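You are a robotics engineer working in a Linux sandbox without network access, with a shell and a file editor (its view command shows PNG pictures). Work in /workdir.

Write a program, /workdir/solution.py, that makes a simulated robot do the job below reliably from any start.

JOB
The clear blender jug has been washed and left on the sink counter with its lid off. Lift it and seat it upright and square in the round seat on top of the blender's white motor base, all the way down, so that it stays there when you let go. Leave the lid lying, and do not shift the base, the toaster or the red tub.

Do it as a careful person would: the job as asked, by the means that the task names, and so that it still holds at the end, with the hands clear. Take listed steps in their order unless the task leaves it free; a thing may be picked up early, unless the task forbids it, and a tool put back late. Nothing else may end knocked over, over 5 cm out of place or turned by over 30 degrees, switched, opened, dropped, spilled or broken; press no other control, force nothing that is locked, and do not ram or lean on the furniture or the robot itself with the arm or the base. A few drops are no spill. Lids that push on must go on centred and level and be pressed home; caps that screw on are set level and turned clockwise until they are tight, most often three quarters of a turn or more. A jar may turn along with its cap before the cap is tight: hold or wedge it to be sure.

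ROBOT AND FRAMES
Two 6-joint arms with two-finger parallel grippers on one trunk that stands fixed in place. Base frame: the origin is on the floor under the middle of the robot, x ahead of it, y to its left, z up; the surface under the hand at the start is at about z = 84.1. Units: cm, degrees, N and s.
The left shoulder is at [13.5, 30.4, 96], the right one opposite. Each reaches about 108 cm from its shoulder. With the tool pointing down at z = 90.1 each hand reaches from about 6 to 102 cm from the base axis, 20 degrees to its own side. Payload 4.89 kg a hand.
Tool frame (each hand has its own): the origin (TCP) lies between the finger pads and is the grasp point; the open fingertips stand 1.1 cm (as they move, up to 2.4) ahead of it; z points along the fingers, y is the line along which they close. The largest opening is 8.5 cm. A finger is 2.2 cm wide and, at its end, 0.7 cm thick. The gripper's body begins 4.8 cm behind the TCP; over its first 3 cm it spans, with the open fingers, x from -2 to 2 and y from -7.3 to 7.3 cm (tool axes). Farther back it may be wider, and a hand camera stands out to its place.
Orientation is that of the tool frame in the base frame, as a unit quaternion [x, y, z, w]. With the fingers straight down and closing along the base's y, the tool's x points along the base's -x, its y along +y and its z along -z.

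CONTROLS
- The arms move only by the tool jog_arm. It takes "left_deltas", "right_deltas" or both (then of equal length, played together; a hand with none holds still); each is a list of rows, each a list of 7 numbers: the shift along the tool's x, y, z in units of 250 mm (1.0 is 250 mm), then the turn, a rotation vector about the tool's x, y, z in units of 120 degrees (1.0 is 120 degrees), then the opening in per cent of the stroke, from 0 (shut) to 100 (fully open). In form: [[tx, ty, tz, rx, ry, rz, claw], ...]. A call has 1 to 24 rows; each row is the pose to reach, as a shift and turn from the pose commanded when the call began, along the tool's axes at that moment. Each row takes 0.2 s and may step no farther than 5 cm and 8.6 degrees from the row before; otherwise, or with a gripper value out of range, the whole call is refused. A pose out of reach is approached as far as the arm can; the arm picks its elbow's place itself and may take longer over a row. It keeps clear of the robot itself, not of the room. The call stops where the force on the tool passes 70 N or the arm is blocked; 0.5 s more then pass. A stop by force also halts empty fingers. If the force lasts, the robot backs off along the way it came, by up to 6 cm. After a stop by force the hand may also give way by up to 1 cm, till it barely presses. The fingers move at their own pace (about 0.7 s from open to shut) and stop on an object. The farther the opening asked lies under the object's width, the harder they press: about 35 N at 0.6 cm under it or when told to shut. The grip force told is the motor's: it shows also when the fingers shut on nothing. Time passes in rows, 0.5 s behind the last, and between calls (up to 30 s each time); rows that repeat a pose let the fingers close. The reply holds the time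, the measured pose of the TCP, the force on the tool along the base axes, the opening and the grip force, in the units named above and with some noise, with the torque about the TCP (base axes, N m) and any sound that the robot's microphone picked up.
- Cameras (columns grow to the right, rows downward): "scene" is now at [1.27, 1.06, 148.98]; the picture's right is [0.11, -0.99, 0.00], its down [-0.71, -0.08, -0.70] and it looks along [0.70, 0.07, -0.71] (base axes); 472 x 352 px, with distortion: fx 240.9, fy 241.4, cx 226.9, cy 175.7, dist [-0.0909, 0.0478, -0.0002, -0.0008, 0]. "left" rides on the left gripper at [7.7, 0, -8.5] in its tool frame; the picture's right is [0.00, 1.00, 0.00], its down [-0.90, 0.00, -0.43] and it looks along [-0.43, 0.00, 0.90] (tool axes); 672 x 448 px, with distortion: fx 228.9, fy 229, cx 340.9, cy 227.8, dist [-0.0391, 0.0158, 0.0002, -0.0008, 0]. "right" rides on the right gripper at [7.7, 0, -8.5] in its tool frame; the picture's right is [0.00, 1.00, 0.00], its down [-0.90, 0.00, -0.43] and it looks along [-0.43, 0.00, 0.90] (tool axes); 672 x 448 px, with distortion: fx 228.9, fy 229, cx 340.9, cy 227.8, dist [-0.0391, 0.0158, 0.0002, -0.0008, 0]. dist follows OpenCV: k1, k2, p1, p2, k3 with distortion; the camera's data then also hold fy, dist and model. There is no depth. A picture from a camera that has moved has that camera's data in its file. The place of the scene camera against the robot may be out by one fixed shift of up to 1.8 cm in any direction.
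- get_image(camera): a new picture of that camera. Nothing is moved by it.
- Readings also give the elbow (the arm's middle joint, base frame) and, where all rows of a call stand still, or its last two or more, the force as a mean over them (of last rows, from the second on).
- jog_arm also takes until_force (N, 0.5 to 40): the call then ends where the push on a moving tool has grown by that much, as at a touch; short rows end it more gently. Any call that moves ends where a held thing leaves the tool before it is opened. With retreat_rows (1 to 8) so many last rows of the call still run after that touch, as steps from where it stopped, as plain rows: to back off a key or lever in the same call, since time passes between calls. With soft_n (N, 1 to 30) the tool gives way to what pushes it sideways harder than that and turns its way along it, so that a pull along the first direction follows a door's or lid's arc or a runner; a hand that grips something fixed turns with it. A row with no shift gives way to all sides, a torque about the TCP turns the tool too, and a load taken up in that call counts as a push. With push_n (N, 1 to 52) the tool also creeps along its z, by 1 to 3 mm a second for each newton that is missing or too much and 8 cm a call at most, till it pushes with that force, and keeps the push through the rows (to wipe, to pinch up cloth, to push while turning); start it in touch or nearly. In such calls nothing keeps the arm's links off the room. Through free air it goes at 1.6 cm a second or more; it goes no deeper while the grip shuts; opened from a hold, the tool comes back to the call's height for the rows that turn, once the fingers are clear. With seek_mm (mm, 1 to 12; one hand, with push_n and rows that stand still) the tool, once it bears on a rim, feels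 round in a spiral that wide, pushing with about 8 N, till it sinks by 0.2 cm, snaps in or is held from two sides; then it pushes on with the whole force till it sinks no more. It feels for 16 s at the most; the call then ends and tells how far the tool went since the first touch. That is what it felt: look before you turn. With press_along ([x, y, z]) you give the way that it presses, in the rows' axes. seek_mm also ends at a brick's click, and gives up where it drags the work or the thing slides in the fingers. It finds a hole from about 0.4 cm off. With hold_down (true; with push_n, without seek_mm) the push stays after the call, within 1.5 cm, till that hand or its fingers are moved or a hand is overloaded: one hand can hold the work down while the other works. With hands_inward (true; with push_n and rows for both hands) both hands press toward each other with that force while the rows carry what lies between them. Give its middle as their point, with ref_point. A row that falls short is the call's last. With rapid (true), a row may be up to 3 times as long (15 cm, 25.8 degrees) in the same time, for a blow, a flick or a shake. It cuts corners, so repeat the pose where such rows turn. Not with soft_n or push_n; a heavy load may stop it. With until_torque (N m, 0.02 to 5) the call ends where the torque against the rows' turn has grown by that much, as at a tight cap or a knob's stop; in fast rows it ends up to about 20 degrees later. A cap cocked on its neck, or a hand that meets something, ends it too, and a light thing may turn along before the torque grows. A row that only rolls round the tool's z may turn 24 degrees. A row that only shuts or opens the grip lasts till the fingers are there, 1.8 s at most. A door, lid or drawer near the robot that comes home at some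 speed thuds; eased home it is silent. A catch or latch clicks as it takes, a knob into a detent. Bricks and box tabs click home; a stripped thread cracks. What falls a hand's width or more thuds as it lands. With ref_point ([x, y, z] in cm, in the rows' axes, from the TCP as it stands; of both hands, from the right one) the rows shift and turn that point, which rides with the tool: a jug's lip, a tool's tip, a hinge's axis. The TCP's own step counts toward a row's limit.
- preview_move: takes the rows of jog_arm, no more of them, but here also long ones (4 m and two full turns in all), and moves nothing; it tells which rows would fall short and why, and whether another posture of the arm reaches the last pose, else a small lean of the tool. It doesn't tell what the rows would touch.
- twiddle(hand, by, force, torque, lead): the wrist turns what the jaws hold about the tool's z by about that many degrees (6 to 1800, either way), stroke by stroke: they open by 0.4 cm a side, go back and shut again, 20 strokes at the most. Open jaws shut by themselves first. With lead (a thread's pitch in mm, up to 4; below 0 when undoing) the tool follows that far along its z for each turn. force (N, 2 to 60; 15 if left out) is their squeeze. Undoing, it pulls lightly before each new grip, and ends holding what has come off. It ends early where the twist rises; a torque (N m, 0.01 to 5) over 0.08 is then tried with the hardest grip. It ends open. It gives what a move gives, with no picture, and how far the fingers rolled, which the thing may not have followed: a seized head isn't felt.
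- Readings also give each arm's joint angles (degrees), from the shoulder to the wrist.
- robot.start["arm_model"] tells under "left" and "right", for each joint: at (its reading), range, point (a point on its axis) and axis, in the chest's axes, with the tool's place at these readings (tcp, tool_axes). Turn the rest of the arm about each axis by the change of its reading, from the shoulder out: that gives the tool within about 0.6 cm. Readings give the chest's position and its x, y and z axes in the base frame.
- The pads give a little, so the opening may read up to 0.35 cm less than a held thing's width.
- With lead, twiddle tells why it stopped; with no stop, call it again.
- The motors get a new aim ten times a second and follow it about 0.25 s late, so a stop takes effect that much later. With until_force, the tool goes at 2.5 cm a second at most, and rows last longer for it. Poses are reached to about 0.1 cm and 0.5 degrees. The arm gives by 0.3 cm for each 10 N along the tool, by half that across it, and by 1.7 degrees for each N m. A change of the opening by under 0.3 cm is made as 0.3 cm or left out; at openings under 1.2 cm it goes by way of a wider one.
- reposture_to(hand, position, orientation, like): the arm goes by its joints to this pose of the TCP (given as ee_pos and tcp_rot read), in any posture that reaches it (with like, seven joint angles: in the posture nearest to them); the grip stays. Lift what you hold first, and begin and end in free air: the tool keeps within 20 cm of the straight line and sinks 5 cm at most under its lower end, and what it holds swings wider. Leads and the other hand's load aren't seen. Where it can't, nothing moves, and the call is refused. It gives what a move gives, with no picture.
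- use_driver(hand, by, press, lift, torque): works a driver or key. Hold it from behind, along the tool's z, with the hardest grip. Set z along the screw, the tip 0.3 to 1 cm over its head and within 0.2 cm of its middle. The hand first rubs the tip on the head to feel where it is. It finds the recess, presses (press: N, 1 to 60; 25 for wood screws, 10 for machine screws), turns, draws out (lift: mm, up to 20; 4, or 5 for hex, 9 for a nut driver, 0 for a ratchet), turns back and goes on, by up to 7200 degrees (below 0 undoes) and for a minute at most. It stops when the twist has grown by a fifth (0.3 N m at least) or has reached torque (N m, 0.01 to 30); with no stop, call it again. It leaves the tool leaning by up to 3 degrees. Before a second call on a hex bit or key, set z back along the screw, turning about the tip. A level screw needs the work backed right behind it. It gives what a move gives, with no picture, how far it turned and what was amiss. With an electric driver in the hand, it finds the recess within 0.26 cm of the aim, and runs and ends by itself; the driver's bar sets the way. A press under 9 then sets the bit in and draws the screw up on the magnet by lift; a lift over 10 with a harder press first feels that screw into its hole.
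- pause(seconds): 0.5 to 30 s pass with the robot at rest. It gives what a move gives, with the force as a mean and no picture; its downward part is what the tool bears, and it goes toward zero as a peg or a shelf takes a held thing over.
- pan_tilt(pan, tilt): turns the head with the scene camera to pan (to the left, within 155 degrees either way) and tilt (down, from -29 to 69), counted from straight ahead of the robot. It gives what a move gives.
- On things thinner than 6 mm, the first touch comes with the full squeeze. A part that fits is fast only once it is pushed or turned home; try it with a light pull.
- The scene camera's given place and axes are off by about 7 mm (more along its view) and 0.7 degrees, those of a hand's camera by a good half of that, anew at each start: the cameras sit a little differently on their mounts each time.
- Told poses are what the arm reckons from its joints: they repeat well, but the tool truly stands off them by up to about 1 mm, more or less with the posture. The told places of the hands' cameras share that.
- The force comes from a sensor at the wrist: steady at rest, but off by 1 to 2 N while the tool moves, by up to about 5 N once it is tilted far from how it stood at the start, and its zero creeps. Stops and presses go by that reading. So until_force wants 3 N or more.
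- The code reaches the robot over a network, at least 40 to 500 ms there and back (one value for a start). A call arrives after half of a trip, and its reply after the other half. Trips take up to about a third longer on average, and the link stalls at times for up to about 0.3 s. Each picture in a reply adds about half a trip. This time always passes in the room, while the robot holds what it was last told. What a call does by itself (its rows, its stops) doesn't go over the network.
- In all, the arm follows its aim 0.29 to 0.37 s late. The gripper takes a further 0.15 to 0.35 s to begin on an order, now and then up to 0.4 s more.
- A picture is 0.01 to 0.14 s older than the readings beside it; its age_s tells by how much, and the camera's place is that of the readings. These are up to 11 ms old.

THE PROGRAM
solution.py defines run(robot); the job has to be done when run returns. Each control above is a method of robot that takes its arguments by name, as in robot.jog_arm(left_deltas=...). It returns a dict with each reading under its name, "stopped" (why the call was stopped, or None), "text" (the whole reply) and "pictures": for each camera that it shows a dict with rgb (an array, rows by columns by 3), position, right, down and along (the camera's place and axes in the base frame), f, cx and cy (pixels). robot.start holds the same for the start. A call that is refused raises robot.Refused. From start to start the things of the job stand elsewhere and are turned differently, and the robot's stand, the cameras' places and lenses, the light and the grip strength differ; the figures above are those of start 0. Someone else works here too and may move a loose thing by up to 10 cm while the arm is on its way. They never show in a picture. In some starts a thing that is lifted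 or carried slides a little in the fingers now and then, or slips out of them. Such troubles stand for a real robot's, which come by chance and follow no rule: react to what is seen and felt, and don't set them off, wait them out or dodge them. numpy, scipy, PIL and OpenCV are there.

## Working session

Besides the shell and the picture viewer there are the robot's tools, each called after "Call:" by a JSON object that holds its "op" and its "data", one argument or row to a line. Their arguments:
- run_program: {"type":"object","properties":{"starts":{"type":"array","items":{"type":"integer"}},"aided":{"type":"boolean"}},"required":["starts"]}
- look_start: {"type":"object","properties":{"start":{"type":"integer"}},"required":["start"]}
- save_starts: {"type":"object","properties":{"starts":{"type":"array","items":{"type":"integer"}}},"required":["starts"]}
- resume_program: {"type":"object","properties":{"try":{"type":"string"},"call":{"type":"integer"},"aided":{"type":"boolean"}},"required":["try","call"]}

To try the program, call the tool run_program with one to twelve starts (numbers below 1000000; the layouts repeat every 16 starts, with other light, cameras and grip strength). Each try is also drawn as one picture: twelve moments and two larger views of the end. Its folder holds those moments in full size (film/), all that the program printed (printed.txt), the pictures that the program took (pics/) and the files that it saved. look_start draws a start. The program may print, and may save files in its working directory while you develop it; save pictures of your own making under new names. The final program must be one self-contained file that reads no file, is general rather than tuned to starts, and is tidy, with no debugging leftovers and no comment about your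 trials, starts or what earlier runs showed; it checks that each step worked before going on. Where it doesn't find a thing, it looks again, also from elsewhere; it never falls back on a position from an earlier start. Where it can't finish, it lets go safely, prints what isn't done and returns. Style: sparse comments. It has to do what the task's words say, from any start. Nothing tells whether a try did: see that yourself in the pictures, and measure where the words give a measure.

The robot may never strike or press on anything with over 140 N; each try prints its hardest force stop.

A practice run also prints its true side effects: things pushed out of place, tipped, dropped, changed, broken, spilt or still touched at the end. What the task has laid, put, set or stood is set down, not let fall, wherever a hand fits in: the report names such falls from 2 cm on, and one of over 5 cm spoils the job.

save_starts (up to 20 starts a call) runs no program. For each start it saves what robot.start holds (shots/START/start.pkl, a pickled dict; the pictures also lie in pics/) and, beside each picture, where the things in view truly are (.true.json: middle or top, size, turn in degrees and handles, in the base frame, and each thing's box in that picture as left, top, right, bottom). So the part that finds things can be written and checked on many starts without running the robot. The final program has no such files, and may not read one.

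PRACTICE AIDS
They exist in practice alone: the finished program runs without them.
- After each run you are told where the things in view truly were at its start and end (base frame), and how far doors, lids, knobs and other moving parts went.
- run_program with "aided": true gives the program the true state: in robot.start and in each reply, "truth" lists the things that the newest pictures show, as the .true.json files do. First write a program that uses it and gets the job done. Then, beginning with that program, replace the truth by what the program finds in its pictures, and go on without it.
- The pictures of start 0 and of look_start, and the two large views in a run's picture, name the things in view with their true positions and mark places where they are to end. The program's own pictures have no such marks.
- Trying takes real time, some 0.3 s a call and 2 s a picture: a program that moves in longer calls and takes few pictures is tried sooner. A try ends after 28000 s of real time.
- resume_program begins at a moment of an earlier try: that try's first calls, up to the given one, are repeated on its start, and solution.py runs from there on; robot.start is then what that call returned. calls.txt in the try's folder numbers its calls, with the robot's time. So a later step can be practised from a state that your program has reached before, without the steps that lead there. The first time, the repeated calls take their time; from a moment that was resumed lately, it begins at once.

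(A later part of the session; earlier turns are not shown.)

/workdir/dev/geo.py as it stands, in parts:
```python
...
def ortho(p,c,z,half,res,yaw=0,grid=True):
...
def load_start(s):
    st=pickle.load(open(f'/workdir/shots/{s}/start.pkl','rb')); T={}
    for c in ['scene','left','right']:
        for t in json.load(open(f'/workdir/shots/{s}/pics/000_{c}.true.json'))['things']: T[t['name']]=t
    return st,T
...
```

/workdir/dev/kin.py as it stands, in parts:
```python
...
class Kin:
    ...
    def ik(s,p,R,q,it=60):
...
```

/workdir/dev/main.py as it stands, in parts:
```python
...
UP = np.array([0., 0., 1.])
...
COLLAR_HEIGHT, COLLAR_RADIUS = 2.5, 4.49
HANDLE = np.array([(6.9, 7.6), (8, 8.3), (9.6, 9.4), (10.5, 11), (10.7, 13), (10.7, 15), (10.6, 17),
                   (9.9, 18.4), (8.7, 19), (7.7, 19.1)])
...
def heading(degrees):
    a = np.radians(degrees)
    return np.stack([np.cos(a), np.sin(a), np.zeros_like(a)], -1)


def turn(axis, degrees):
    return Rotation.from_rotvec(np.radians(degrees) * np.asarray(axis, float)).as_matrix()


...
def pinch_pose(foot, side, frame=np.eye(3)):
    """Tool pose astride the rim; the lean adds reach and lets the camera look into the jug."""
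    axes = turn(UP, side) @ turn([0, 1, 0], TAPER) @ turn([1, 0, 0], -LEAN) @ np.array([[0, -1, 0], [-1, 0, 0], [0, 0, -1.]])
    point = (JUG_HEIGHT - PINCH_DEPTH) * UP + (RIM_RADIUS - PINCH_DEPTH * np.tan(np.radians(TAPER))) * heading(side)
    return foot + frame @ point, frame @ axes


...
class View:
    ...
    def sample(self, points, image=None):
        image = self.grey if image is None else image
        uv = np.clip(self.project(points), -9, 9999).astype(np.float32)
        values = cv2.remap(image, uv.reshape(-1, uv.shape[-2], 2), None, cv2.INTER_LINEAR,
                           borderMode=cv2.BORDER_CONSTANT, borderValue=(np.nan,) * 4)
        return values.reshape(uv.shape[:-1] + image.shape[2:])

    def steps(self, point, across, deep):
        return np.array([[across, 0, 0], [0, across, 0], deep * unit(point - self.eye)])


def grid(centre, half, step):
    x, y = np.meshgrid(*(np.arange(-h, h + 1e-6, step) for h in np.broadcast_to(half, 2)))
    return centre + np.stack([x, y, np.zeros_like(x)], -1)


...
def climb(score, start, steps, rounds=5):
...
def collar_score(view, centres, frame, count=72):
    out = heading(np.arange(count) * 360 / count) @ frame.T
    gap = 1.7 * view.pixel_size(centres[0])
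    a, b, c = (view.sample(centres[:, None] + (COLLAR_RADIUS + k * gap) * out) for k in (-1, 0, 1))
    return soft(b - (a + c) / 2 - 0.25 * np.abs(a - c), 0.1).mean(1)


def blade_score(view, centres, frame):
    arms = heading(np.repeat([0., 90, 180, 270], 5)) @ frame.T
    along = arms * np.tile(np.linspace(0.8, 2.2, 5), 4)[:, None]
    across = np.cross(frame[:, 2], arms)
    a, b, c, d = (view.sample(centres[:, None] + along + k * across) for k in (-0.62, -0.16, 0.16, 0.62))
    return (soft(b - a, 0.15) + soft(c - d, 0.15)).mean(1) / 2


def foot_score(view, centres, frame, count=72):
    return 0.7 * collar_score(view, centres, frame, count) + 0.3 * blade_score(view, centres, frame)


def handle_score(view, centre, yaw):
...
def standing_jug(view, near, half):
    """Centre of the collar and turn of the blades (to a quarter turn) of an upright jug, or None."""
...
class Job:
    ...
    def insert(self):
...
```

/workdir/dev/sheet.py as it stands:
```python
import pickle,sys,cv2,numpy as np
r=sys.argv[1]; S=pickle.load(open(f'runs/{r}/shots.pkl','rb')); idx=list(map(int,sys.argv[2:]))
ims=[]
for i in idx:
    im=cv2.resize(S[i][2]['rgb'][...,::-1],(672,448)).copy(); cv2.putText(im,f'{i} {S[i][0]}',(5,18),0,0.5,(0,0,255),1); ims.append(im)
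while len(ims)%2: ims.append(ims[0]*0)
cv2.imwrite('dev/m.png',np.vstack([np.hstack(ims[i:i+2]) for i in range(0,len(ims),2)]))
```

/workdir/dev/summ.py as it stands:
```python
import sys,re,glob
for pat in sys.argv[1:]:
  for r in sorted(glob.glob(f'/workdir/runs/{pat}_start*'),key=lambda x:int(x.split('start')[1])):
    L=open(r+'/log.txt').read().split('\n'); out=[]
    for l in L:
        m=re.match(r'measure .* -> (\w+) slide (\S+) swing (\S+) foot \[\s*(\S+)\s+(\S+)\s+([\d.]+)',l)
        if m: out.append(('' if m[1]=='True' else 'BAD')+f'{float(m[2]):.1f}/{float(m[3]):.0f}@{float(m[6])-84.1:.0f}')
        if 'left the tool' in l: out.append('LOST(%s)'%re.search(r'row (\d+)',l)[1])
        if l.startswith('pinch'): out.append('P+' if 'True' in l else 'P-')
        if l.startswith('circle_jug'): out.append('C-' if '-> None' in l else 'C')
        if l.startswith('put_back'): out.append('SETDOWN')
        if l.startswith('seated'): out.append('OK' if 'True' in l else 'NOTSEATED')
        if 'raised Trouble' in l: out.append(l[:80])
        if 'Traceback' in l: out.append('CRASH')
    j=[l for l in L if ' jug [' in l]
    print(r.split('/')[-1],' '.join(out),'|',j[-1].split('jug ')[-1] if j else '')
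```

```bash
cd /workdir; python dev/summ.py 010
```

```text
010_start15 C P+ -0.0/0@4 -0.1/0@20 0.1/0@20 1.1/1@18 0.9/1@16 1.0/1@13 OK | [70.74 46.42 97.65] yaw 75.0 tilt 0
010_start16 C P+ -0.1/1@4 -0.1/1@20 0.0/1@20 0.1/1@19 0.1/1@16 0.1/1@13 OK | [70.87 46.65 97.65] yaw -141.0 tilt 0
010_start17 C P+ 0.0/0@4 0.2/0@20 0.3/0@20 0.3/0@19 0.1/0@16 0.2/0@13 OK | [90.87 61.65 97.65] yaw -141.0 tilt 0
010_start18 C P+ 0.1/1@4 0.0/0@20 -0.1/0@20 -0.2/0@19 0.0/0@16 0.1/0@13 OK | [90.61 56.43 97.65] yaw 74.0 tilt 0
010_start19 C P+ 0.0/0@4 0.1/0@20 0.7/1@19 1.0/1@18 1.1/1@16 1.0/1@13 OK | [90.78 56.61 97.65] yaw 76.0 tilt 0
010_start20 C P+ -0.1/1@4 -0.1/1@20 0.8/1@19 1.4/1@18 1.4/1@16 1.6/0@13 OK | [70.78 46.51 97.65] yaw 76.0 tilt 0
010_start21 C P- C P+ 0.2/0@4 0.0/1@20 0.0/1@20 0.1/0@19 0.1/0@16 0.1/0@13 OK | [90.72 56.81 97.65] yaw 77.0 tilt 0
010_start22 C P- C P+ 0.1/1@4 0.0/2@20 0.5/2@20 0.5/1@19 0.6/2@16 0.5/2@13 OK | [90.76 56.78 97.65] yaw -105.0 tilt 0
010_start23 C P+ -0.1/0@4 LOST(8) C P+ -0.1/0@4 LOST(8) C- C- find_jug raised Trouble('the arm did not get through: out of reach') attempt raised Trouble('the arm did not get through: out of reach') | [47.45  1.71 -5.65] yaw 44.0 tilt 85
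010_start24 C P+ 0.1/1@4 0.1/1@20 0.2/1@20 1.0/1@18 0.9/1@16 0.8/1@13 OK | [85.81 61.61 97.65] yaw 112.0 tilt 0
010_start25 C P- C P+ 3.1/1@1 3.2/1@4 3.1/1@-0 SETDOWN C P+ 4.0/0@-0 LOST(3) SETDOWN C P- C P+ 0.4/1@4 BAD0.4/1@20 BAD0.4/1@20 BAD0.4/1@20 BAD0.4/1@20 0.2/1@4 0.3/0@-0 SETDOWN C P+ 0.2/0@4 BAD0.2/0@20 BAD0.2/0@20 BAD0.2/0@20 BAD0.2/0@20 0.4/0@4 0.2/0@-0 SETDOWN C P- C P+ 0.3/0@4 BAD0.3/0@20 BAD0.3/0@20 BAD0.3/0@20 BAD0.3/0@20 0.2/0@4 0.2/0@-0 SETDOWN | [54.73 18.9  84.15] yaw -161.0 tilt 1
010_start26 C P+ -0.1/0@4 -0.2/0@20 0.4/2@19 0.8/2@18 0.9/2@16 0.8/2@13 OK | [70.63 46.71 97.65] yaw -69.0 tilt 0
```

```bash
cd /workdir; sed -n '/^pinch.*True/,$p' runs/010_start23/log.txt | grep -v "^standing\|^place" | cut -c1-170 | head -50; echo; sed -n '/^pinch.*True/,$p' runs/010_start25/log.txt | grep -v "^standing\|^place" | cut -c1-150 | grep -B1 -A1 "measure\|still_there.*None\|left the" | head -70
```

```text
pinch [., [46.19 27.48 84.1 ], 343.12] -> True  cpu 0.2
  #28 jog_arm t=42.7 [ 44.36  21.08 106.41] F [ 0.7 -0.6 -8.4] w 0.39 q [14  3  0 96 79 95 -1]  
  #29 picture 11 left jug [46.24 27.33 87.95] yaw -17.0 tilt 1
measure [., .] -> True slide -0.05 swing 0.3 foot [46.26 27.34 88.04] cpu 0.1
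  #30 jog_arm t=44.9 [ 44.27  21.16 121.98] F [ 0.  -1.4 -1.8] w 0.0 q [14  4  0 72 56 95 -1] stopped in row 8 (left hand): the held thing left the tool; the commanded po
lift raised JugLost()
attempt [.] -> False  cpu 1.3
  #31 jog_arm t=46.8 [ 46.02  11.99 125.07] F [-0.8 -1.  -2. ] w 0.0 q [ 30  14   0  57  53 107  -5]  
  #32 picture 12 left jug [43.94 22.03 84.15] yaw -17.0 tilt 0
  #33 picture 13 scene jug [43.94 22.03 84.15] yaw -17.0 tilt 0
jug_candidates [[., .]] -> [[1.24, [44.4 21.9 86.6]], [0.63, [75.3 62.7 86.6]], [0.57, [69.  38.1 86.6]]]  cpu 0.1
  #34 jog_arm t=49.5 [ 37.99  20.39 115.51] F [-0.7 -0.2 -1. ] w 0.0 q [ 25 -10   0  97  78 108 -49]  
  #35 picture 14 left jug [43.94 22.03 84.15] yaw -17.0 tilt 0
  #36 jog_arm t=52.5 [ 41.01  16.14 115.5 ] F [ 0.8 -0.7 -1.7] w 0.0 q [22  3  0 83 65 96 -3]  
  #37 picture 15 left jug [43.94 22.03 84.15] yaw -17.0 tilt 0
  #38 jog_arm t=55.5 [ 46.61  15.95 115.46] F [ 0.2 -1.2 -0.9] w 0.0 q [12  6  0 79 66 82 35]  
  #39 picture 16 left jug [43.94 22.03 84.15] yaw -17.0 tilt 0
circle_jug [., [44.4 21.9 86.6]] -> [[44.  22.  84.1], 344.40]  cpu 0.3
find_jug [.] -> [[44.  22.  84.1], 344.40]  cpu 0.5
  #40 jog_arm t=58.0 [ 42.25  15.6  115.44] F [ 1.1 -1.8 -1.7] w 3.8 q [20  4  0 81 65 93  6]  
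  #41 jog_arm t=59.1 [ 42.13  15.63 109.99] F [ 0.4 -1.3 -1.3] w 3.8 q [20  4  0 89 73 93  6]  
  #42 picture 17 left jug [43.94 22.03 84.15] yaw -17.0 tilt 0
still_there [., [44.  22.  84.1], 344.40] -> [[44.   21.96 84.1 ], 343.95]  cpu 0.1
  #43 jog_arm t=60.4 [ 42.23  15.63 109.54] F [ 0.7 -1.3 -1.2] w 3.8 q [20  4  0 90 74 93  5]  
  #44 jog_arm t=64.1 [ 42.19  15.6  102.48] F [ 0.6 -1.5 -0.3] w 3.8 q [20  6  0 99 84 93  5]  
  #45 picture 18 left jug [43.94 22.03 84.15] yaw -17.0 tilt 0
still_there [., [44.   21.96 84.1 ], 343.95] -> [[44.09 22.02 84.1 ], 343.92]  cpu 0.1
  #46 pause t=65.5 [ 42.2   15.6  102.49] F [ 0.7 -1.1 -0.2] w 3.8 q [20  6  0 99 84 93  5]  
  #47 jog_arm t=67.4 [ 42.19  15.62 102.49] F [ 0.3 -0.3 -0.6] w 0.44 q [20  6  0 99 84 93  5]  
pinch [., [44.  22.  84.1], 344.40] -> True  cpu 0.2
  #48 jog_arm t=69.1 [ 42.19  15.62 106.51] F [ 0.4 -0.4 -8.1] w 0.44 q [20  4  0 94 78 93  5]  
  #49 picture 19 left jug [43.96 21.86 88.15] yaw -18.0 tilt 1
measure [., .] -> True slide -0.09 swing 0.3 foot [44.06 21.81 88.15] cpu 0.2
  #50 jog_arm t=71.4 [ 42.13  15.5  122.02] F [ 0.4 -0.8 -1.4] w 0.0 q [20  6  0 70 55 93  6] stopped in row 8 (left hand): the held thing left the tool; the commanded po
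lift raised JugLost()
attempt [.] -> False  cpu 0.9
  #51 jog_arm t=73.2 [ 45.99  11.98 125.16] F [-0.5 -1.1 -1.9] w 0.0 q [ 30  14   0  56  52 107  -5]  ['heard: thud']
  #52 picture 20 left jug [47.45  1.71 -5.65] yaw 44.0 tilt 85
  #53 picture 21 scene jug [47.45  1.71 -5.65] yaw 44.0 tilt 85
jug_candidates [[., .]] -> [[0.61, [75.  62.7 86.6]], [0.60, [71.4 37.2 86.6]], [0.57, [81.  39.9 86.6]]]  cpu 0.1
  #54 jog_arm t=77.5 [ 65.75  40.52 115.54] F [-1.6  1.7 -0.3] w 0.0 q [  -6    6    0   89  110  103 -127]  
  #55 picture 22 left jug [47.45  1.71 -5.65] yaw 44.0 tilt 85
  #56 jog_arm t=80.5 [ 65.22  34.91 115.51] F [-0.9 -0.3 -1.3] w 0.0 q [  2  16   0  71  83 110 -67]  
  #57 picture 23 left jug [47.45  1.71 -5.65] yaw 44.0 tilt 85
circle_jug [., [71.4 37.2 86.6]] -> None  cpu 0.2
  #58 jog_arm t=81.8 [ 65.2   34.92 117.11] F [-1.1  0.3 -2.2] w 0.0 q [  2  16   0  68  81 110 -67]  
  #59 jog_arm t=84.3 [ 41.95  30.02 125.  ] F [-0.1 -0.9 -1.3] w 0.0 q [ 12  -7   0  81  62 112 -23]  
  #60 picture 24 left jug [47.45  1.71 -5.65] yaw 44.0 tilt 85
  #61 picture 25 scene jug [47.45  1.71 -5.65] yaw 44.0 tilt 85
jug_candidates [[., .]] -> [[0.59, [72.  34.5 86.6]], [0.55, [75.  63.  86.6]], [0.55, [48.3 45.3 86.6]]]  cpu 0.1

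  #42 picture 17 left jug [54.92 19.64 84.95] yaw -160.0 tilt 2
measure [., .] -> True slide 3.09 swing 0.6 foot [54.83 19.37 84.72] cpu 0.2
  #43 jog_arm t=73.3 [ 53.05  13.26 109.75] F [-0.7 -0.6 -7.7] w 0.4 q [19 19  0 71 70 94  4]  
  #44 picture 18 left jug [55.03 19.7  88.55] yaw -161.0 tilt 1
measure [., .] -> True slide 3.21 swing 0.6 foot [55.   19.69 88.18] cpu 0.2
  #45 jog_arm t=77.4 [ 53.    13.34 105.38] F [-1.  -0.8 -6.9] w 0.4 q [19 19  0 77 76 94  4] stopped in row 14 (left hand): the force on the tool cha
  #46 picture 19 left jug [55.02 19.84 84.15] yaw -160.0 tilt 1
measure [., .] -> True slide 3.09 swing 0.6 foot [54.89 19.79 83.93] cpu 0.1
lower [., [54.91 19.67 82.1 ], 253.39] -> True  cpu 0.1
--
  #73 picture 27 left jug [55.12 19.94 84.25] yaw -160.0 tilt 2
measure [., .] -> True slide 3.99 swing 0.5 foot [55.02 19.63 83.94] cpu 0.1
  #74 jog_arm t=123.9 [ 53.    13.47 110.68] F [-0.4  0.4 -1.4] w 0.0 q [19 19  0 70 69 94  4] stopped in row 3 (left hand): the held thing left the t
put_back raised JugLost()
--
  #111 picture 41 left jug [54.83 18.9  88.05] yaw -161.0 tilt 0
measure [., .] -> True slide 0.37 swing 0.7 foot [54.77 18.78 87.73] cpu 0.2
  #112 jog_arm t=188.2 [ 52.78  12.63 122.83] F [-1.  -0.5 -8. ] w 0.4 q [20 23  0 46 48 93  5]  
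  #113 picture 42 left jug [ 54.72  18.94 104.45] yaw -160.0 tilt 1
measure [., .] -> False slide 0.37 swing 0.7 foot [ 54.6   18.96 104.06] cpu 0.2
  #114 picture 43 left jug [ 54.72  18.94 104.45] yaw -160.0 tilt 1
measure [., .] -> False slide 0.37 swing 0.7 foot [ 54.6   18.96 104.06] cpu 0.2
  #115 jog_arm t=190.8 [ 52.79  12.63 122.83] F [-0.9 -0.4 -8.1] w 0.4 q [20 23  0 46 48 93  5]  
  #116 picture 44 left jug [ 54.72  18.94 104.45] yaw -160.0 tilt 1
measure [., .] -> False slide 0.37 swing 0.7 foot [ 54.61  18.96 104.06] cpu 0.2
  #117 picture 45 left jug [ 54.72  18.94 104.45] yaw -160.0 tilt 1
measure [., .] -> False slide 0.37 swing 0.7 foot [ 54.61  18.96 104.06] cpu 0.2
  #118 jog_arm t=194.8 [ 52.75  12.67 106.92] F [-0.6 -0.9 -7.1] w 0.4 q [20 19  0 75 74 94  4]  
  #119 picture 46 left jug [54.83 19.   88.55] yaw -161.0 tilt 1
measure [., .] -> True slide 0.24 swing 0.6 foot [54.6  18.97 88.27] cpu 0.2
  #120 jog_arm t=198.9 [ 52.7   12.6  102.53] F [-0.6 -0.8 -5.7] w 0.4 q [20 20  0 81 81 94  5] stopped in row 14 (left hand): the force on the tool c
  #121 picture 47 left jug [54.83 18.9  84.15] yaw -161.0 tilt 0
measure [., .] -> True slide 0.31 swing 0.5 foot [54.77 18.92 83.84] cpu 0.2
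lower [., [54.63 18.95 82.1 ], 253.38] -> True  cpu 0.2
--
  #146 picture 55 left jug [54.84 18.76 88.15] yaw -162.0 tilt 0
measure [., .] -> True slide 0.18 swing 0.4 foot [54.86 18.65 87.9 ] cpu 0.1
  #147 jog_arm t=242.3 [ 52.76  12.47 122.68] F [-0.6 -0.6 -8.8] w 0.4 q [20 23  0 47 49 93  5]  
  #148 picture 56 left jug [ 54.73  18.8  104.35] yaw -161.0 tilt 1
measure [., .] -> False slide 0.18 swing 0.4 foot [ 54.67  18.81 104.1 ] cpu 0.1
  #149 picture 57 left jug [ 54.83  18.8  104.25] yaw -161.0 tilt 1
measure [., .] -> False slide 0.18 swing 0.4 foot [ 54.67  18.81 104.1 ] cpu 0.1
  #150 jog_arm t=244.8 [ 52.84  12.51 122.69] F [-0.4 -0.6 -7.8] w 0.4 q [20 23  0 46 48 94  4]  
  #151 picture 58 left jug [ 54.83  18.9  104.35] yaw -161.0 tilt 1
measure [., .] -> False slide 0.18 swing 0.4 foot [ 54.69  18.93 104.14] cpu 0.1
  #152 picture 59 left jug [ 54.83  18.8  104.35] yaw -161.0 tilt 1
measure [., .] -> False slide 0.18 swing 0.4 foot [ 54.69  18.93 104.14] cpu 0.1
  #153 jog_arm t=248.8 [ 52.83  12.55 106.7 ] F [ 0.1 -0.5 -7.2] w 0.4 q [20 19  0 76 74 93  4]  
  #154 picture 60 left jug [54.83 18.9  88.35] yaw -161.0 tilt 0
measure [., .] -> True slide 0.44 swing 0.4 foot [54.78 18.9  87.88] cpu 0.1
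  #155 jog_arm t=252.8 [ 52.8   12.55 102.55] F [-1.7 -0.9 -5.8] w 0.4 q [20 20  0 81 80 93  4] stopped in row 13 (left hand): the force on the tool c
  #156 picture 61 left jug [54.83 18.9  84.15] yaw -161.0 tilt 1
measure [., .] -> True slide 0.16 swing 0.3 foot [54.75 18.88 84.  ] cpu 0.1
lower [., [54.71 18.87 82.1 ], 253.11] -> True  cpu 0.1
--
  #198 picture 75 left jug [54.94 18.76 88.05] yaw -162.0 tilt 0
measure [., .] -> True slide 0.28 swing 0.3 foot [54.8  18.79 87.79] cpu 0.2
  #199 jog_arm t=326.1 [ 52.7   12.54 122.71] F [-1.1 -0.2 -8.1] w 0.4 q [20 23  0 47 49 94  4]  
  #200 picture 76 left jug [ 54.73  18.9  104.35] yaw -161.0 tilt 1
measure [., .] -> False slide 0.28 swing 0.3 foot [ 54.55  18.89 104.04] cpu 0.1
  #201 picture 77 left jug [ 54.73  18.8  104.35] yaw -161.0 tilt 1
measure [., .] -> False slide 0.28 swing 0.3 foot [ 54.55  18.89 104.04] cpu 0.1
  #202 jog_arm t=328.6 [ 52.71  12.51 122.84] F [-1.  -0.2 -8.2] w 0.4 q [20 22  0 47 49 94  4]  
  #203 picture 78 left jug [ 54.83  18.8  104.45] yaw -161.0 tilt 0
measure [., .] -> False slide 0.28 swing 0.3 foot [ 54.78  18.84 104.18] cpu 0.1
  #204 picture 79 left jug [ 54.83  18.8  104.45] yaw -161.0 tilt 0
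measure [., .] -> False slide 0.28 swing 0.3 foot [ 54.78  18.84 104.18] cpu 0.1
  #205 jog_arm t=332.5 [ 52.73  12.5  106.79] F [-0.8 -0.3 -6.7] w 0.4 q [20 19  0 76 74 93  4]  
  #206 picture 80 left jug [54.74 18.76 88.35] yaw -162.0 tilt 1
measure [., .] -> True slide 0.24 swing 0.3 foot [54.63 18.73 88.12] cpu 0.1
```

View /workdir/runs/010_start23/film.png

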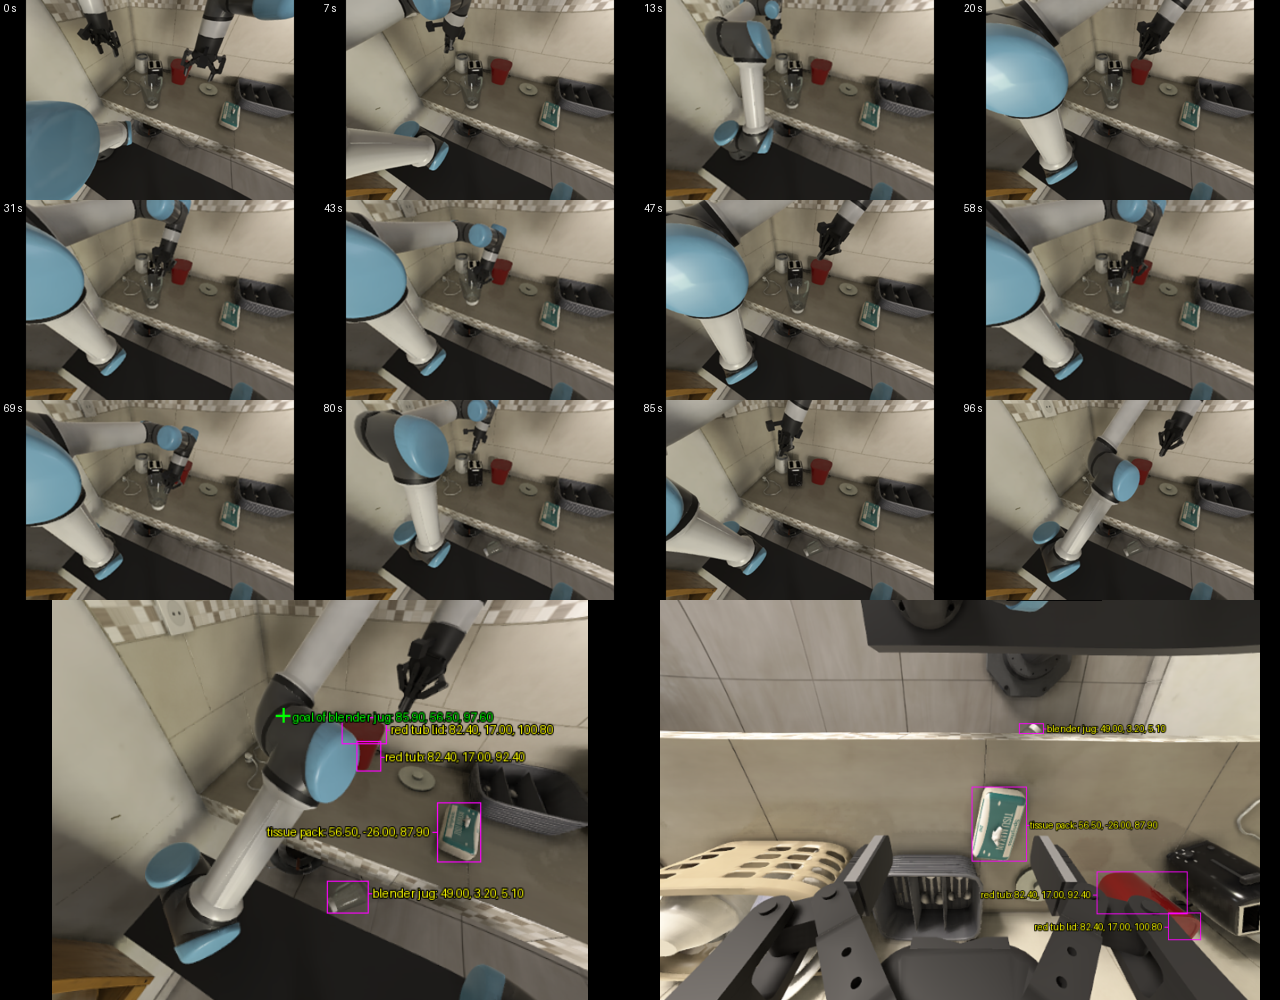

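```bash
cd /workdir; grep -E "^  #(40|41|71|72|74) " runs/010_start25/log.txt | cut -c1-130; for s in 8 9; do sed -n '/^pinch.*True/,$p' runs/009_start$s/log.txt | head -6| grep "#" | cut -c1-130; done; grep -B22 "^pinch.*False" runs/010_start25/log.txt | grep -E "still_there|pinch|picture|w 0\.[3-9]|stopped" | cut -c1-130 | tail -22; python dev/sheet.py 010_start25 41 42
```

```text
  #40 jog_arm t=69.0 [ 53.04  13.38 102.49] F [-0.8 -0.1 -0.4] w 0.4 q [19 20  0 82 81 93  4]  
  #41 jog_arm t=71.0 [ 53.02  13.32 106.3 ] F [-0.1 -0.2 -7.7] w 0.4 q [19 19  0 76 75 93  4]  
  #71 jog_arm t=118.8 [ 53.09  13.59 102.46] F [-1.3 -0.4 -0.5] w 0.44 q [19 19  0 82 81 94  3]  
  #72 jog_arm t=121.7 [ 53.09  13.62 106.41] F [-0.3  0.  -3.4] w 0.4 q [18 19  0 77 75 93  4]  
  #74 jog_arm t=123.9 [ 53.    13.47 110.68] F [-0.4  0.4 -1.4] w 0.0 q [19 19  0 70 69 94  4] stopped in row 3 (left hand): the h
  #28 jog_arm t=43.4 [ 48.65  26.77 105.38] F [ 0.1 -0.8  1.6] w 0.36 q [ 5  6  0 95 80 95 -2]  
  #29 picture 11 left jug [49.92 33.18 84.25] yaw -153.0 tilt 2
  #30 jog_arm t=44.8 [ 48.68  26.78 105.19] F [ 0.7 -1.   0.6] w 0.36 q [ 5  6  0 95 81 95 -2] stopped in row 3 (left hand): the f
  #31 pause t=45.9 [ 48.69  26.78 105.19] F [ 0.7 -1.   1. ] w 0.36 q [ 6  6  0 95 80 96 -2]  
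  #28 jog_arm t=49.4 [ 51.31  21.49 105.49] F [-0.3 -0.6 -5.4] w 0.4 q [11 11  0 88 79 95 -1]  
  #29 picture 11 left jug [52.88 27.84 84.75] yaw -157.0 tilt 2
  #30 jog_arm t=51.6 [ 51.4   21.48 104.69] F [ 0.5  0.3 -2.7] w 0.36 q [12 12  0 88 80 96  0] stopped in row 4 (left hand): the f
  #31 pause t=53.0 [ 51.41  21.5  104.75] F [ 0.3 -0.4 -2.1] w 0.36 q [12 12  0 88 80 96  0]  
  #12 picture 4 left jug [52.78 28.14 84.15] yaw -157.0 tilt 0
  #13 picture 5 scene jug [52.78 28.14 84.15] yaw -157.0 tilt 0
  #15 picture 6 left jug [52.78 28.14 84.15] yaw -157.0 tilt 0
  #17 picture 7 left jug [52.78 28.14 84.15] yaw -157.0 tilt 0
  #19 picture 8 left jug [52.78 28.14 84.15] yaw -157.0 tilt 0
  #22 picture 9 left jug [55.02 19.64 84.15] yaw -160.0 tilt 0
still_there [., [52.65 28.06 84.1 ], 201.78] -> None  cpu 0.1
pinch [., [52.65 28.06 84.1 ], 201.78] -> False  cpu 0.1
  #80 picture 30 left jug [54.72 19.04 84.15] yaw -160.0 tilt 0
  #82 picture 31 left jug [54.72 19.04 84.15] yaw -160.0 tilt 0
  #84 picture 32 left jug [54.72 19.04 84.15] yaw -160.0 tilt 0
  #87 picture 33 left jug [54.72 19.04 84.15] yaw -160.0 tilt 0
still_there [., [54.59 18.98 84.1 ], 110.27] -> [[54.64 18.96 84.1 ], 110.82]  cpu 0.1
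  #89 jog_arm t=150.1 [ 48.56  16.55 106.36] F [-0.4 -0.2  0.2] w 3.81 q [ 24   7   0  93  89 107 -43] stopped in row 9 (left hand
pinch [., [54.59 18.98 84.1 ], 110.27] -> False  cpu 0.1
  #167 picture 64 left jug [54.73 18.9  84.15] yaw -161.0 tilt 0
  #169 picture 65 left jug [54.73 18.9  84.15] yaw -161.0 tilt 0
  #171 picture 66 left jug [54.73 18.9  84.15] yaw -161.0 tilt 0
  #174 picture 67 left jug [54.73 18.9  84.15] yaw -161.0 tilt 0
still_there [., [54.6  18.83 84.1 ], 109.08] -> [[54.66 18.76 84.1 ], 109.02]  cpu 0.1
  #176 jog_arm t=287.4 [ 48.43  16.57 106.38] F [-0.6 -0.6  0.7] w 3.81 q [ 24   7   0  94  90 107 -45] stopped in row 9 (left han
pinch [., [54.6  18.83 84.1 ], 109.08] -> False  cpu 0.1
```

View /workdir/dev/m.png

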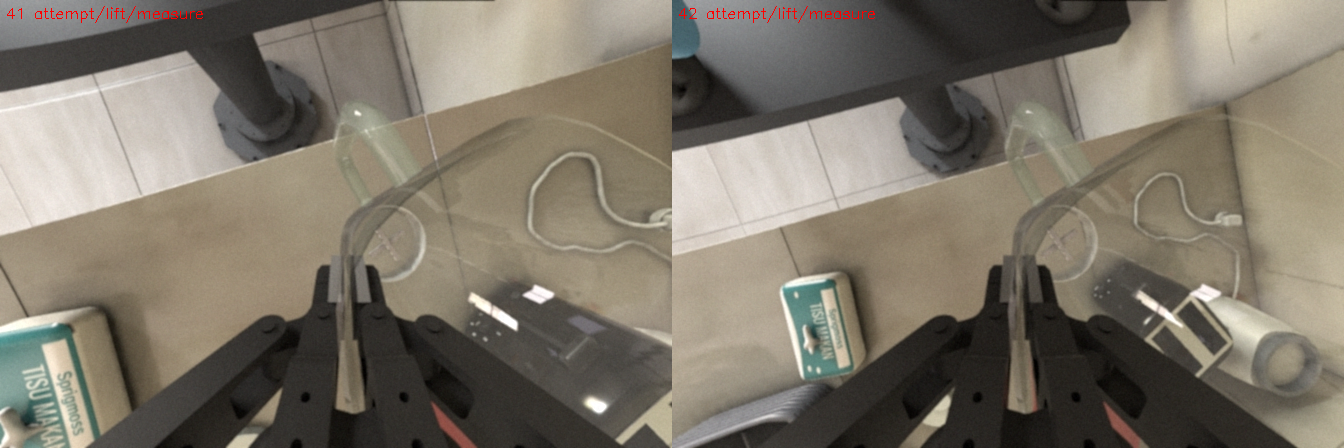

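```bash
cd /workdir; cat > dev/t8.py <<'E'
import sys,pickle; sys.path.insert(0,'dev')
from main import *
from kin import Kin
import geo
np.set_printoptions(precision=1,suppress=True,linewidth=200)
st,T=geo.load_start(0); K=Kin(st,'left')
print({k:(v.get('centre'),v.get('size')) for k,v in T.items()})
print(K.pt, K.rng)
for side in [180,200,225,250,275,300,330]:
    q=np.array([42,3,102,86,100,-15.]); row=[]
    for x,y in [(35,10),(35,15),(35,20),(35,25),(36,30),(38,35),(41,39),(44,42)]:
        p,R=pinch_pose(np.array([x,y,87.]),side)
        q,e,P=K.ik(p,R,q,200)
        row.append('[%.0f %.0f %.0f|y%.0f%s]'%(q[0],q[1],q[2],P[1:,1].max(),' X' if e>.1 else ''))
    print(side,' '.join(row))
E
python dev/t8.py; grep -h -A3 "^lift" runs/010_start{15,16,20,26}/log.txt | grep jog | cut -c1-120
```

```text
{'blender jug': ([36.4, 8.2, 94.9], [19.0, 14.1, 21.5]), 'blender seat': (None, [9.0, 9.0]), 'red tub lid': ([67.4, 7.0, 100.8], [17.1, 17.1, 0.4]), 'toaster lever': ([55.0, 25.7, 96.0], None), 'toaster browning dial': ([51.0, 20.2, 87.5], None), 'blender plug': ([45.4, 52.3, 86.7], [3.6, 3.6, 5.3]), 'red tub': ([67.4, 7.0, 92.4], [16.5, 16.5, 16.5]), 'blender cord': ([45.0, 44.7, 84.7], None), 'toaster cancel button': ([48.5, 25.6, 87.5], None), 'toaster': ([57.6, 27.1, 92.6], [13.5, 17.0, 17.0])}
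[[  6.   42.   96. ]
 [ 13.5  30.4  96. ]
 [-10.8  30.3 133.2]
 [ 19.   49.6 149.8]
 [ 25.9  38.9 149.8]
 [ 34.3  44.3 139.8]] [[-170.  170.]
 [ -95.  112.]
 [   2.  164.]
 [ -66.  273.]
 [-170.  170.]
 [-175.  175.]]
180 [46 -7 109|y45] [41 -13 114|y48] [34 -20 119|y50] [27 -27 124|y50] [16 -32 127|y48] [4 -35 130|y43] [-5 -33 130|y43] [-10 -30 129|y44]
200 [45 -1 102|y42] [40 -8 108|y45] [34 -14 114|y47] [28 -20 118|y48] [19 -25 122|y47] [9 -27 124|y44] [0 -26 124|y41] [-5 -23 123|y43]
225 [42 4 96|y40] [37 -2 102|y42] [32 -8 108|y44] [26 -13 112|y46] [18 -17 116|y45] [9 -19 117|y44] [2 -18 117|y42] [-2 -15 115|y42]
250 [37 7 93|y38] [33 1 99|y41] [27 -4 104|y43] [21 -9 108|y44] [14 -12 111|y43] [7 -13 112|y42] [0 -11 111|y41] [-4 -8 109|y43]
275 [32 7 93|y39] [27 2 98|y41] [22 -2 103|y42] [16 -6 106|y43] [9 -9 108|y42] [2 -9 108|y41] [-4 -6 106|y43] [-7 -3 103|y46]
300 [27 5 96|y40] [21 1 100|y41] [16 -3 104|y42] [9 -7 107|y42] [2 -8 108|y42] [-4 -7 107|y44] [-9 -4 104|y47] [-12 -0 101|y49]
330 [20 -0 103|y41] [14 -4 107|y42] [8 -7 109|y42] [1 -10 111|y41] [-6 -11 111|y45] [-13 -9 109|y48] [-17 -5 105|y51] [-19 -0 101|y54]
  #32 jog_arm t=52.2 [ 39.65  42.35 122.46] F [ 1.2 -0.8 -8. ] w 0.39 q [ -9 -21   0  97  77 111 -78]  
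  #32 jog_arm t=53.2 [ 39.49  42.38 122.41] F [ 1.  -2.7 -7.9] w 0.4 q [ -9 -21   0  98  78 111 -78]  
  #32 jog_arm t=52.6 [ 39.77  42.15 122.3 ] F [ 0.4  0.  -6.6] w 0.39 q [ -8 -21   0  98  78 111 -78]  
  #32 jog_arm t=50.4 [ 39.29  42.52 122.41] F [ 0.6 -0.7 -5.9] w 0.4 q [ -9 -21   0  98  77 111 -78]  
```

```bash
cd /workdir; python - <<'E'
import sys,pickle; sys.path.insert(0,'dev')
import geo,cv2,numpy as np
S=pickle.load(open('runs/010_start26/shots.pkl','rb'))
ims=[]
for i,z in [(0,84.1),(2,84.1),(2,101.1),(4,101.1)]:
    p=S[i][2]; p={k:(np.array(v) if isinstance(v,list) else v) for k,v in p.items()}
    im=geo.ortho(p,(70.9-20,46.5-20),z,35,8,grid=False)
    for x in range(-50,11,10):
        for y in range(-50,11,10):
            cv2.circle(im,(int(280+(x+20)*8),int(280-(y+20)*8)),2,(0,0,255),-1)
    cv2.putText(im,f'{i} z={z}',(5,18),0,0.6,(0,0,255),2); ims.append(im)
cv2.imwrite('dev/m.png',np.vstack([np.hstack(ims[:2]),np.hstack(ims[2:])]))
E
```

```text
(no output)
```

View /workdir/dev/m.png

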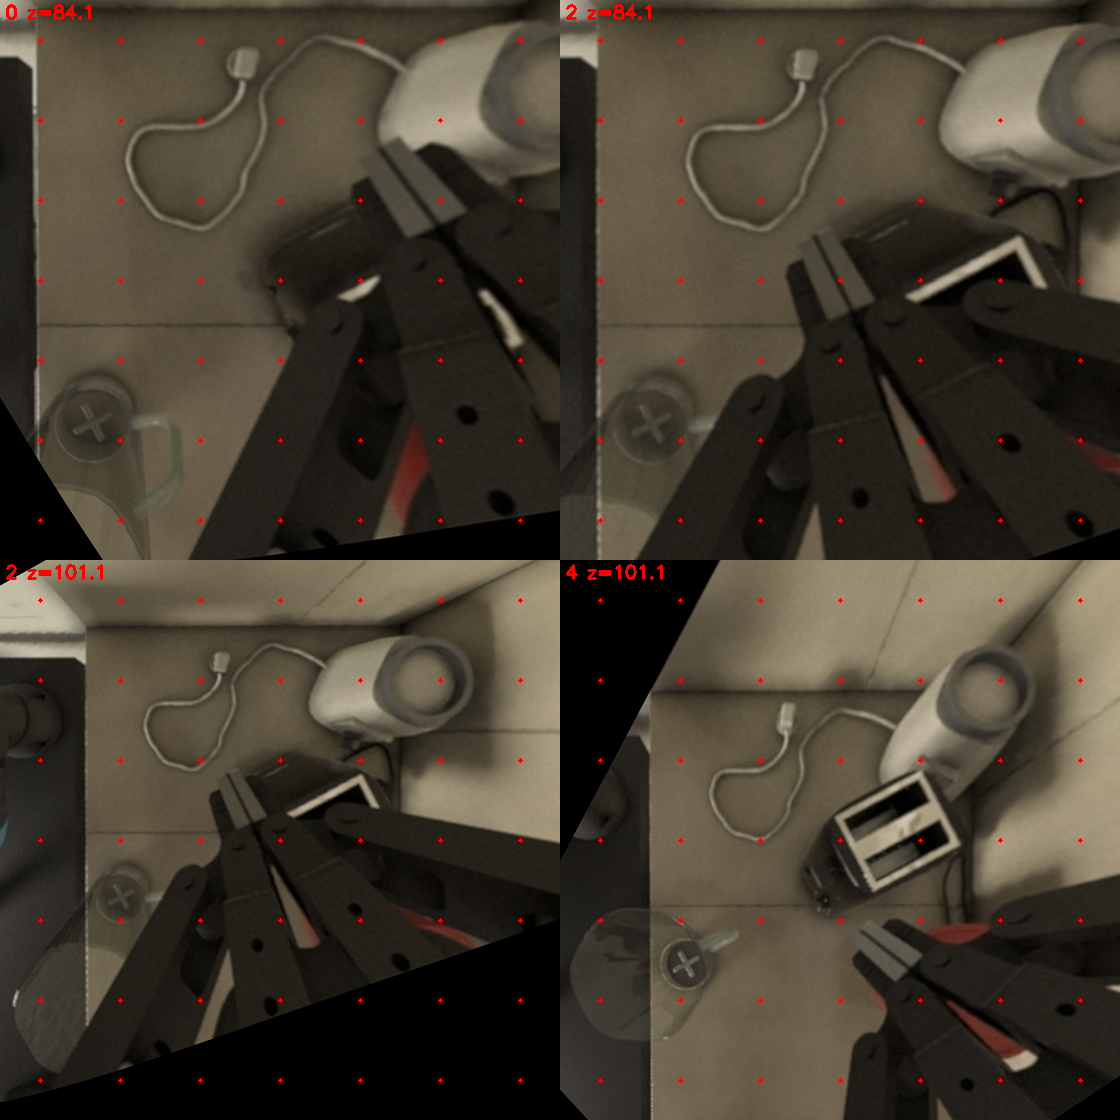

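```bash
cd /workdir; cat > dev/data.py <<'E'
import pickle,glob,numpy as np
from scipy.spatial.transform import Rotation
def shots(pats=('008','009','010')):
    for pat in pats:
        for r in sorted(glob.glob(f'/workdir/runs/{pat}_start*')):
            try: S=pickle.load(open(r+'/shots.pkl','rb'))
            except Exception: continue
            for i,(tag,cam,p,T,rd) in enumerate(S):
                yield r.split('/')[-1],i,tag,cam,p,T,rd
def collar(T):
    j=T['blender jug']; y=np.radians(j['yaw'])
    return np.array(j['centre'])-2.15*np.array([np.cos(y),np.sin(y),0])-[0,0,8.25]
E
cat > dev/t9.py <<'E'
import sys; sys.path.insert(0,'dev')
from main import *
from data import *
np.set_printoptions(precision=2,suppress=True,linewidth=200)
R=[];grp={}
for r,i,tag,cam,p,T,rd in shots():
    if tag.endswith('measure'):
        v=View(p); c=collar(T); F=turn(UP,T['blender jug']['yaw'])
        pts=grid(c,1.3,0.1).reshape(-1,3); s=foot_score(v,pts,F); c1,s1=climb(lambda c:foot_score(v,c,F),pts[s.argmax()],v.steps(c,.06,.3),4)
        R.append((s1,collar_score(v,c1[None],F)[0],blade_score(v,c1[None],F)[0],c1[2]-c[2],c[2]-86.6))
        if s1<0.33: print(r,i,np.array(R[-1]))
    if tag.endswith('circle_jug') and T['blender jug']['tilt']<2:
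        v=View(p); c=collar(T); f=standing_jug(v,c,8)
        if f: grp.setdefault((r,round(c[0]),round(c[1]),T['blender jug']['yaw']),[]).append([handle_score(v,f[0],T['blender jug']['yaw']+k*90.) for k in range(4)])
print(np.percentile(R,[0,5,25,50,75,100],axis=0))
for k,g in grp.items():
    m=np.mean(g,0)
    if m[0]-m[1:].max()<0.3: print(k,len(g),m)
E
python dev/t9.py; python dev/sheet.py 010_start25 30 31 32 33
```

```text
008_start3 18 [ 0.27  0.53 -0.31  0.75 20.15]
009_start10 12 [ 0.01 -0.01  0.05  0.   19.95]
009_start7 12 [ 0.3   0.3   0.32  0.57 20.25]
010_start15 14 [ 0.31  0.14  0.71 -1.07 18.35]
010_start22 18 [ 0.3   0.28  0.37  0.39 20.05]
010_start25 18 [0.32 0.35 0.23 0.14 4.45]
010_start25 41 [0.28 0.29 0.25 0.14 3.95]
010_start25 42 [ 0.23  0.29  0.09  0.36 20.35]
010_start25 43 [ 0.23  0.28  0.1   0.36 20.35]
010_start25 44 [ 0.23  0.3   0.08  0.32 20.35]
010_start25 45 [ 0.22  0.27  0.1   0.39 20.35]
010_start25 46 [0.28 0.28 0.26 0.21 4.45]
010_start25 55 [0.29 0.3  0.28 0.18 4.05]
010_start25 56 [ 0.22  0.27  0.1   0.29 20.25]
010_start25 57 [ 0.21  0.27  0.07  0.32 20.15]
010_start25 58 [ 0.23  0.29  0.08  0.29 20.25]
010_start25 59 [ 0.23  0.29  0.08  0.36 20.25]
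010_start25 60 [0.28 0.29 0.27 0.11 4.25]
010_start25 75 [0.3  0.3  0.3  0.07 3.95]
010_start25 76 [ 0.23  0.29  0.09  0.21 20.25]
010_start25 77 [ 0.24  0.29  0.12  0.29 20.25]
010_start25 78 [ 0.23  0.27  0.13  0.39 20.35]
010_start25 79 [ 0.22  0.26  0.13  0.36 20.35]
010_start25 80 [0.29 0.29 0.3  0.18 4.25]
010_start26 12 [ 0.28  0.33  0.15  0.39 19.95]
[[ 0.01 -0.01 -0.31 -1.07  0.05]
 [ 0.23  0.28  0.1  -1.07  2.75]
 [ 0.46  0.36  0.63 -0.21 13.55]
 [ 0.54  0.45  0.78  0.11 16.35]
 [ 0.61  0.52  0.87  0.39 19.95]
 [ 0.78  0.7   0.95  0.99 20.35]]
('008_start1', 48, 31, -109.0) 3 [ 0.11 -0.13 -0.41 -0.26]
('009_start1', 48, 31, -109.0) 3 [-0.06 -0.33 -0.23 -0.19]
('009_start11', 51, 32, -94.0) 3 [-0.05 -0.42 -0.3  -0.33]
('009_start9', 53, 28, -157.0) 6 [ 0.06 -0.27 -0.42 -0.24]
('010_start17', 48, 31, -109.0) 3 [ 0.05 -0.16 -0.3  -0.34]
('010_start25', 55, 20, -160.0) 6 [-0.2  -0.34 -0.41 -0.27]
('010_start25', 55, 19, -160.0) 6 [-0.19 -0.41 -0.46 -0.21]
('010_start25', 55, 19, -161.0) 9 [-0.28 -0.4  -0.33 -0.27]
```

View /workdir/dev/m.png

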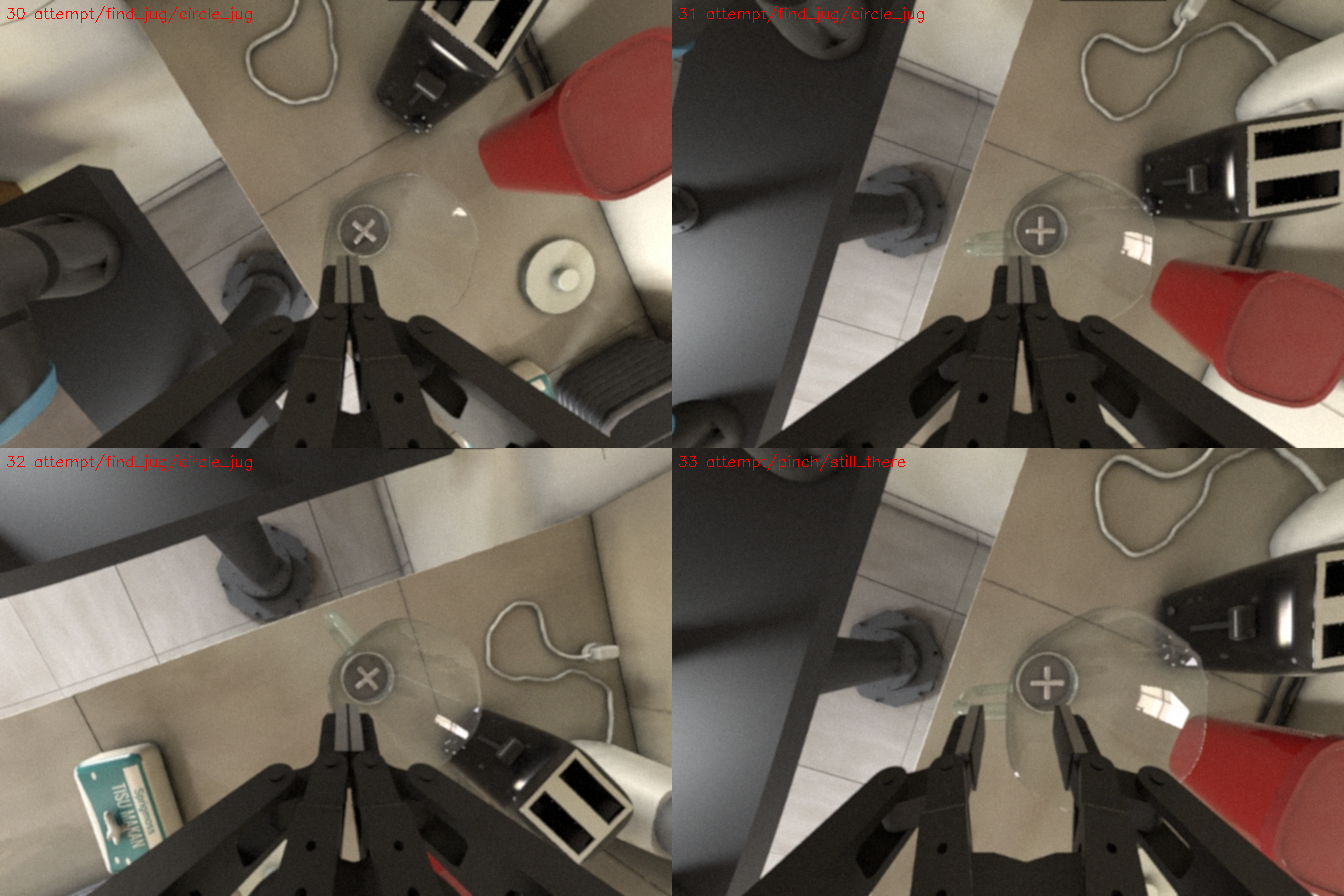

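```bash
cd /workdir; cat > dev/t10.py <<'E'
import sys; sys.path.insert(0,'dev')
from main import *
from data import *
np.set_printoptions(precision=2,suppress=True,linewidth=200)
D=[]
for r,i,tag,cam,p,T,rd in shots():
    if tag.endswith('circle_jug') and T['blender jug']['tilt']<2:
        v=View(p); c=collar(T); f=standing_jug(v,c,8)
        if f: D.append(((r,round(c[0]),round(c[1]),T['blender jug']['yaw']),v,f[0]))
def hs(v,c,yaws,w,k,sig,sc,off):
    g=cv2.GaussianBlur(np.float32(v.colour@np.array(w)),(0,0),sig)
    th=cv2.morphologyEx(g,cv2.MORPH_TOPHAT,cv2.getStructuringElement(cv2.MORPH_ELLIPSE,(k,k)))
    lit=np.clip((v.grey-np.median(v.grey)+off)/0.3,0,1)
    lit=cv2.erode(np.float32(lit),np.ones((5,5)))
    line=c+HANDLE[:,:1]*heading(yaws)[:,None]+(HANDLE[:,1:]-COLLAR_HEIGHT)*UP
    a=v.sample(line,np.dstack([th,lit]))
    return np.nan_to_num(np.minimum(a[...,0],sc)/sc*a[...,1]).mean(1)
for w in [(-1,1,0),(-.75,1,-.25),(-.5,1,-.5),(-.35,1,-.65)]:
  for k in (21,31):
    for sc in (0.04,0.08):
      grp={}
      for key,v,c in D: grp.setdefault(key,[]).append(hs(v,c,key[3]+np.arange(4)*90.,w,k,1.5,sc,0.5))
      M=np.array([np.mean(g,0) for g in grp.values()]); ratio=M[:,0]/M[:,1:].max(1)
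      print(w,k,sc,'ratio',np.sort(ratio)[:5],np.median(ratio).round(2),'true min',M[:,0].min().round(2),'false max',M[:,1:].max().round(2))
E
python dev/t10.py
```

```text
(-1, 1, 0) 21 0.04 ratio [2.28 3.02 3.12 3.21 3.75] 5.09 true min 0.36 false max 0.27
(-1, 1, 0) 21 0.08 ratio [2.75 3.64 3.89 4.01 4.29] 7.3 true min 0.22 false max 0.16
(-1, 1, 0) 31 0.04 ratio [2.02 2.58 2.77 2.94 3.04] 4.38 true min 0.36 false max 0.3
(-1, 1, 0) 31 0.08 ratio [2.61 3.89 4.41 4.79 5.13] 7.28 true min 0.28 false max 0.19
(-0.75, 1, -0.25) 21 0.04 ratio [2.8  3.11 3.11 4.26 4.37] 6.48 true min 0.3 false max 0.15
(-0.75, 1, -0.25) 21 0.08 ratio [2.8  3.11 3.11 4.5  4.87] 7.75 true min 0.15 false max 0.08
(-0.75, 1, -0.25) 31 0.04 ratio [3.61 3.69 4.21 4.23 4.24] 5.96 true min 0.35 false max 0.2
(-0.75, 1, -0.25) 31 0.08 ratio [4.44 4.47 4.7  4.96 4.98] 7.51 true min 0.2 false max 0.1
(-0.5, 1, -0.5) 21 0.04 ratio [1.9  1.95 2.11 2.36 2.71] 5.73 true min 0.17 false max 0.16
(-0.5, 1, -0.5) 21 0.08 ratio [1.9  1.95 2.11 2.36 2.71] 5.73 true min 0.09 false max 0.08
(-0.5, 1, -0.5) 31 0.04 ratio [1.96 2.02 2.6  2.77 2.81] 5.14 true min 0.26 false max 0.23
(-0.5, 1, -0.5) 31 0.08 ratio [1.96 2.02 2.6  2.81 2.82] 5.31 true min 0.13 false max 0.11
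(-0.35, 1, -0.65) 21 0.04 ratio [1.15 1.48 1.69 1.72 1.73] 3.53 true min 0.11 false max 0.18
(-0.35, 1, -0.65) 21 0.08 ratio [1.15 1.48 1.69 1.72 1.73] 3.53 true min 0.05 false max 0.09
(-0.35, 1, -0.65) 31 0.04 ratio [0.88 1.16 1.27 1.63 1.76] 2.95 true min 0.17 false max 0.26
(-0.35, 1, -0.65) 31 0.08 ratio [0.88 1.22 1.27 1.63 1.76] 2.99 true min 0.09 false max 0.13
```

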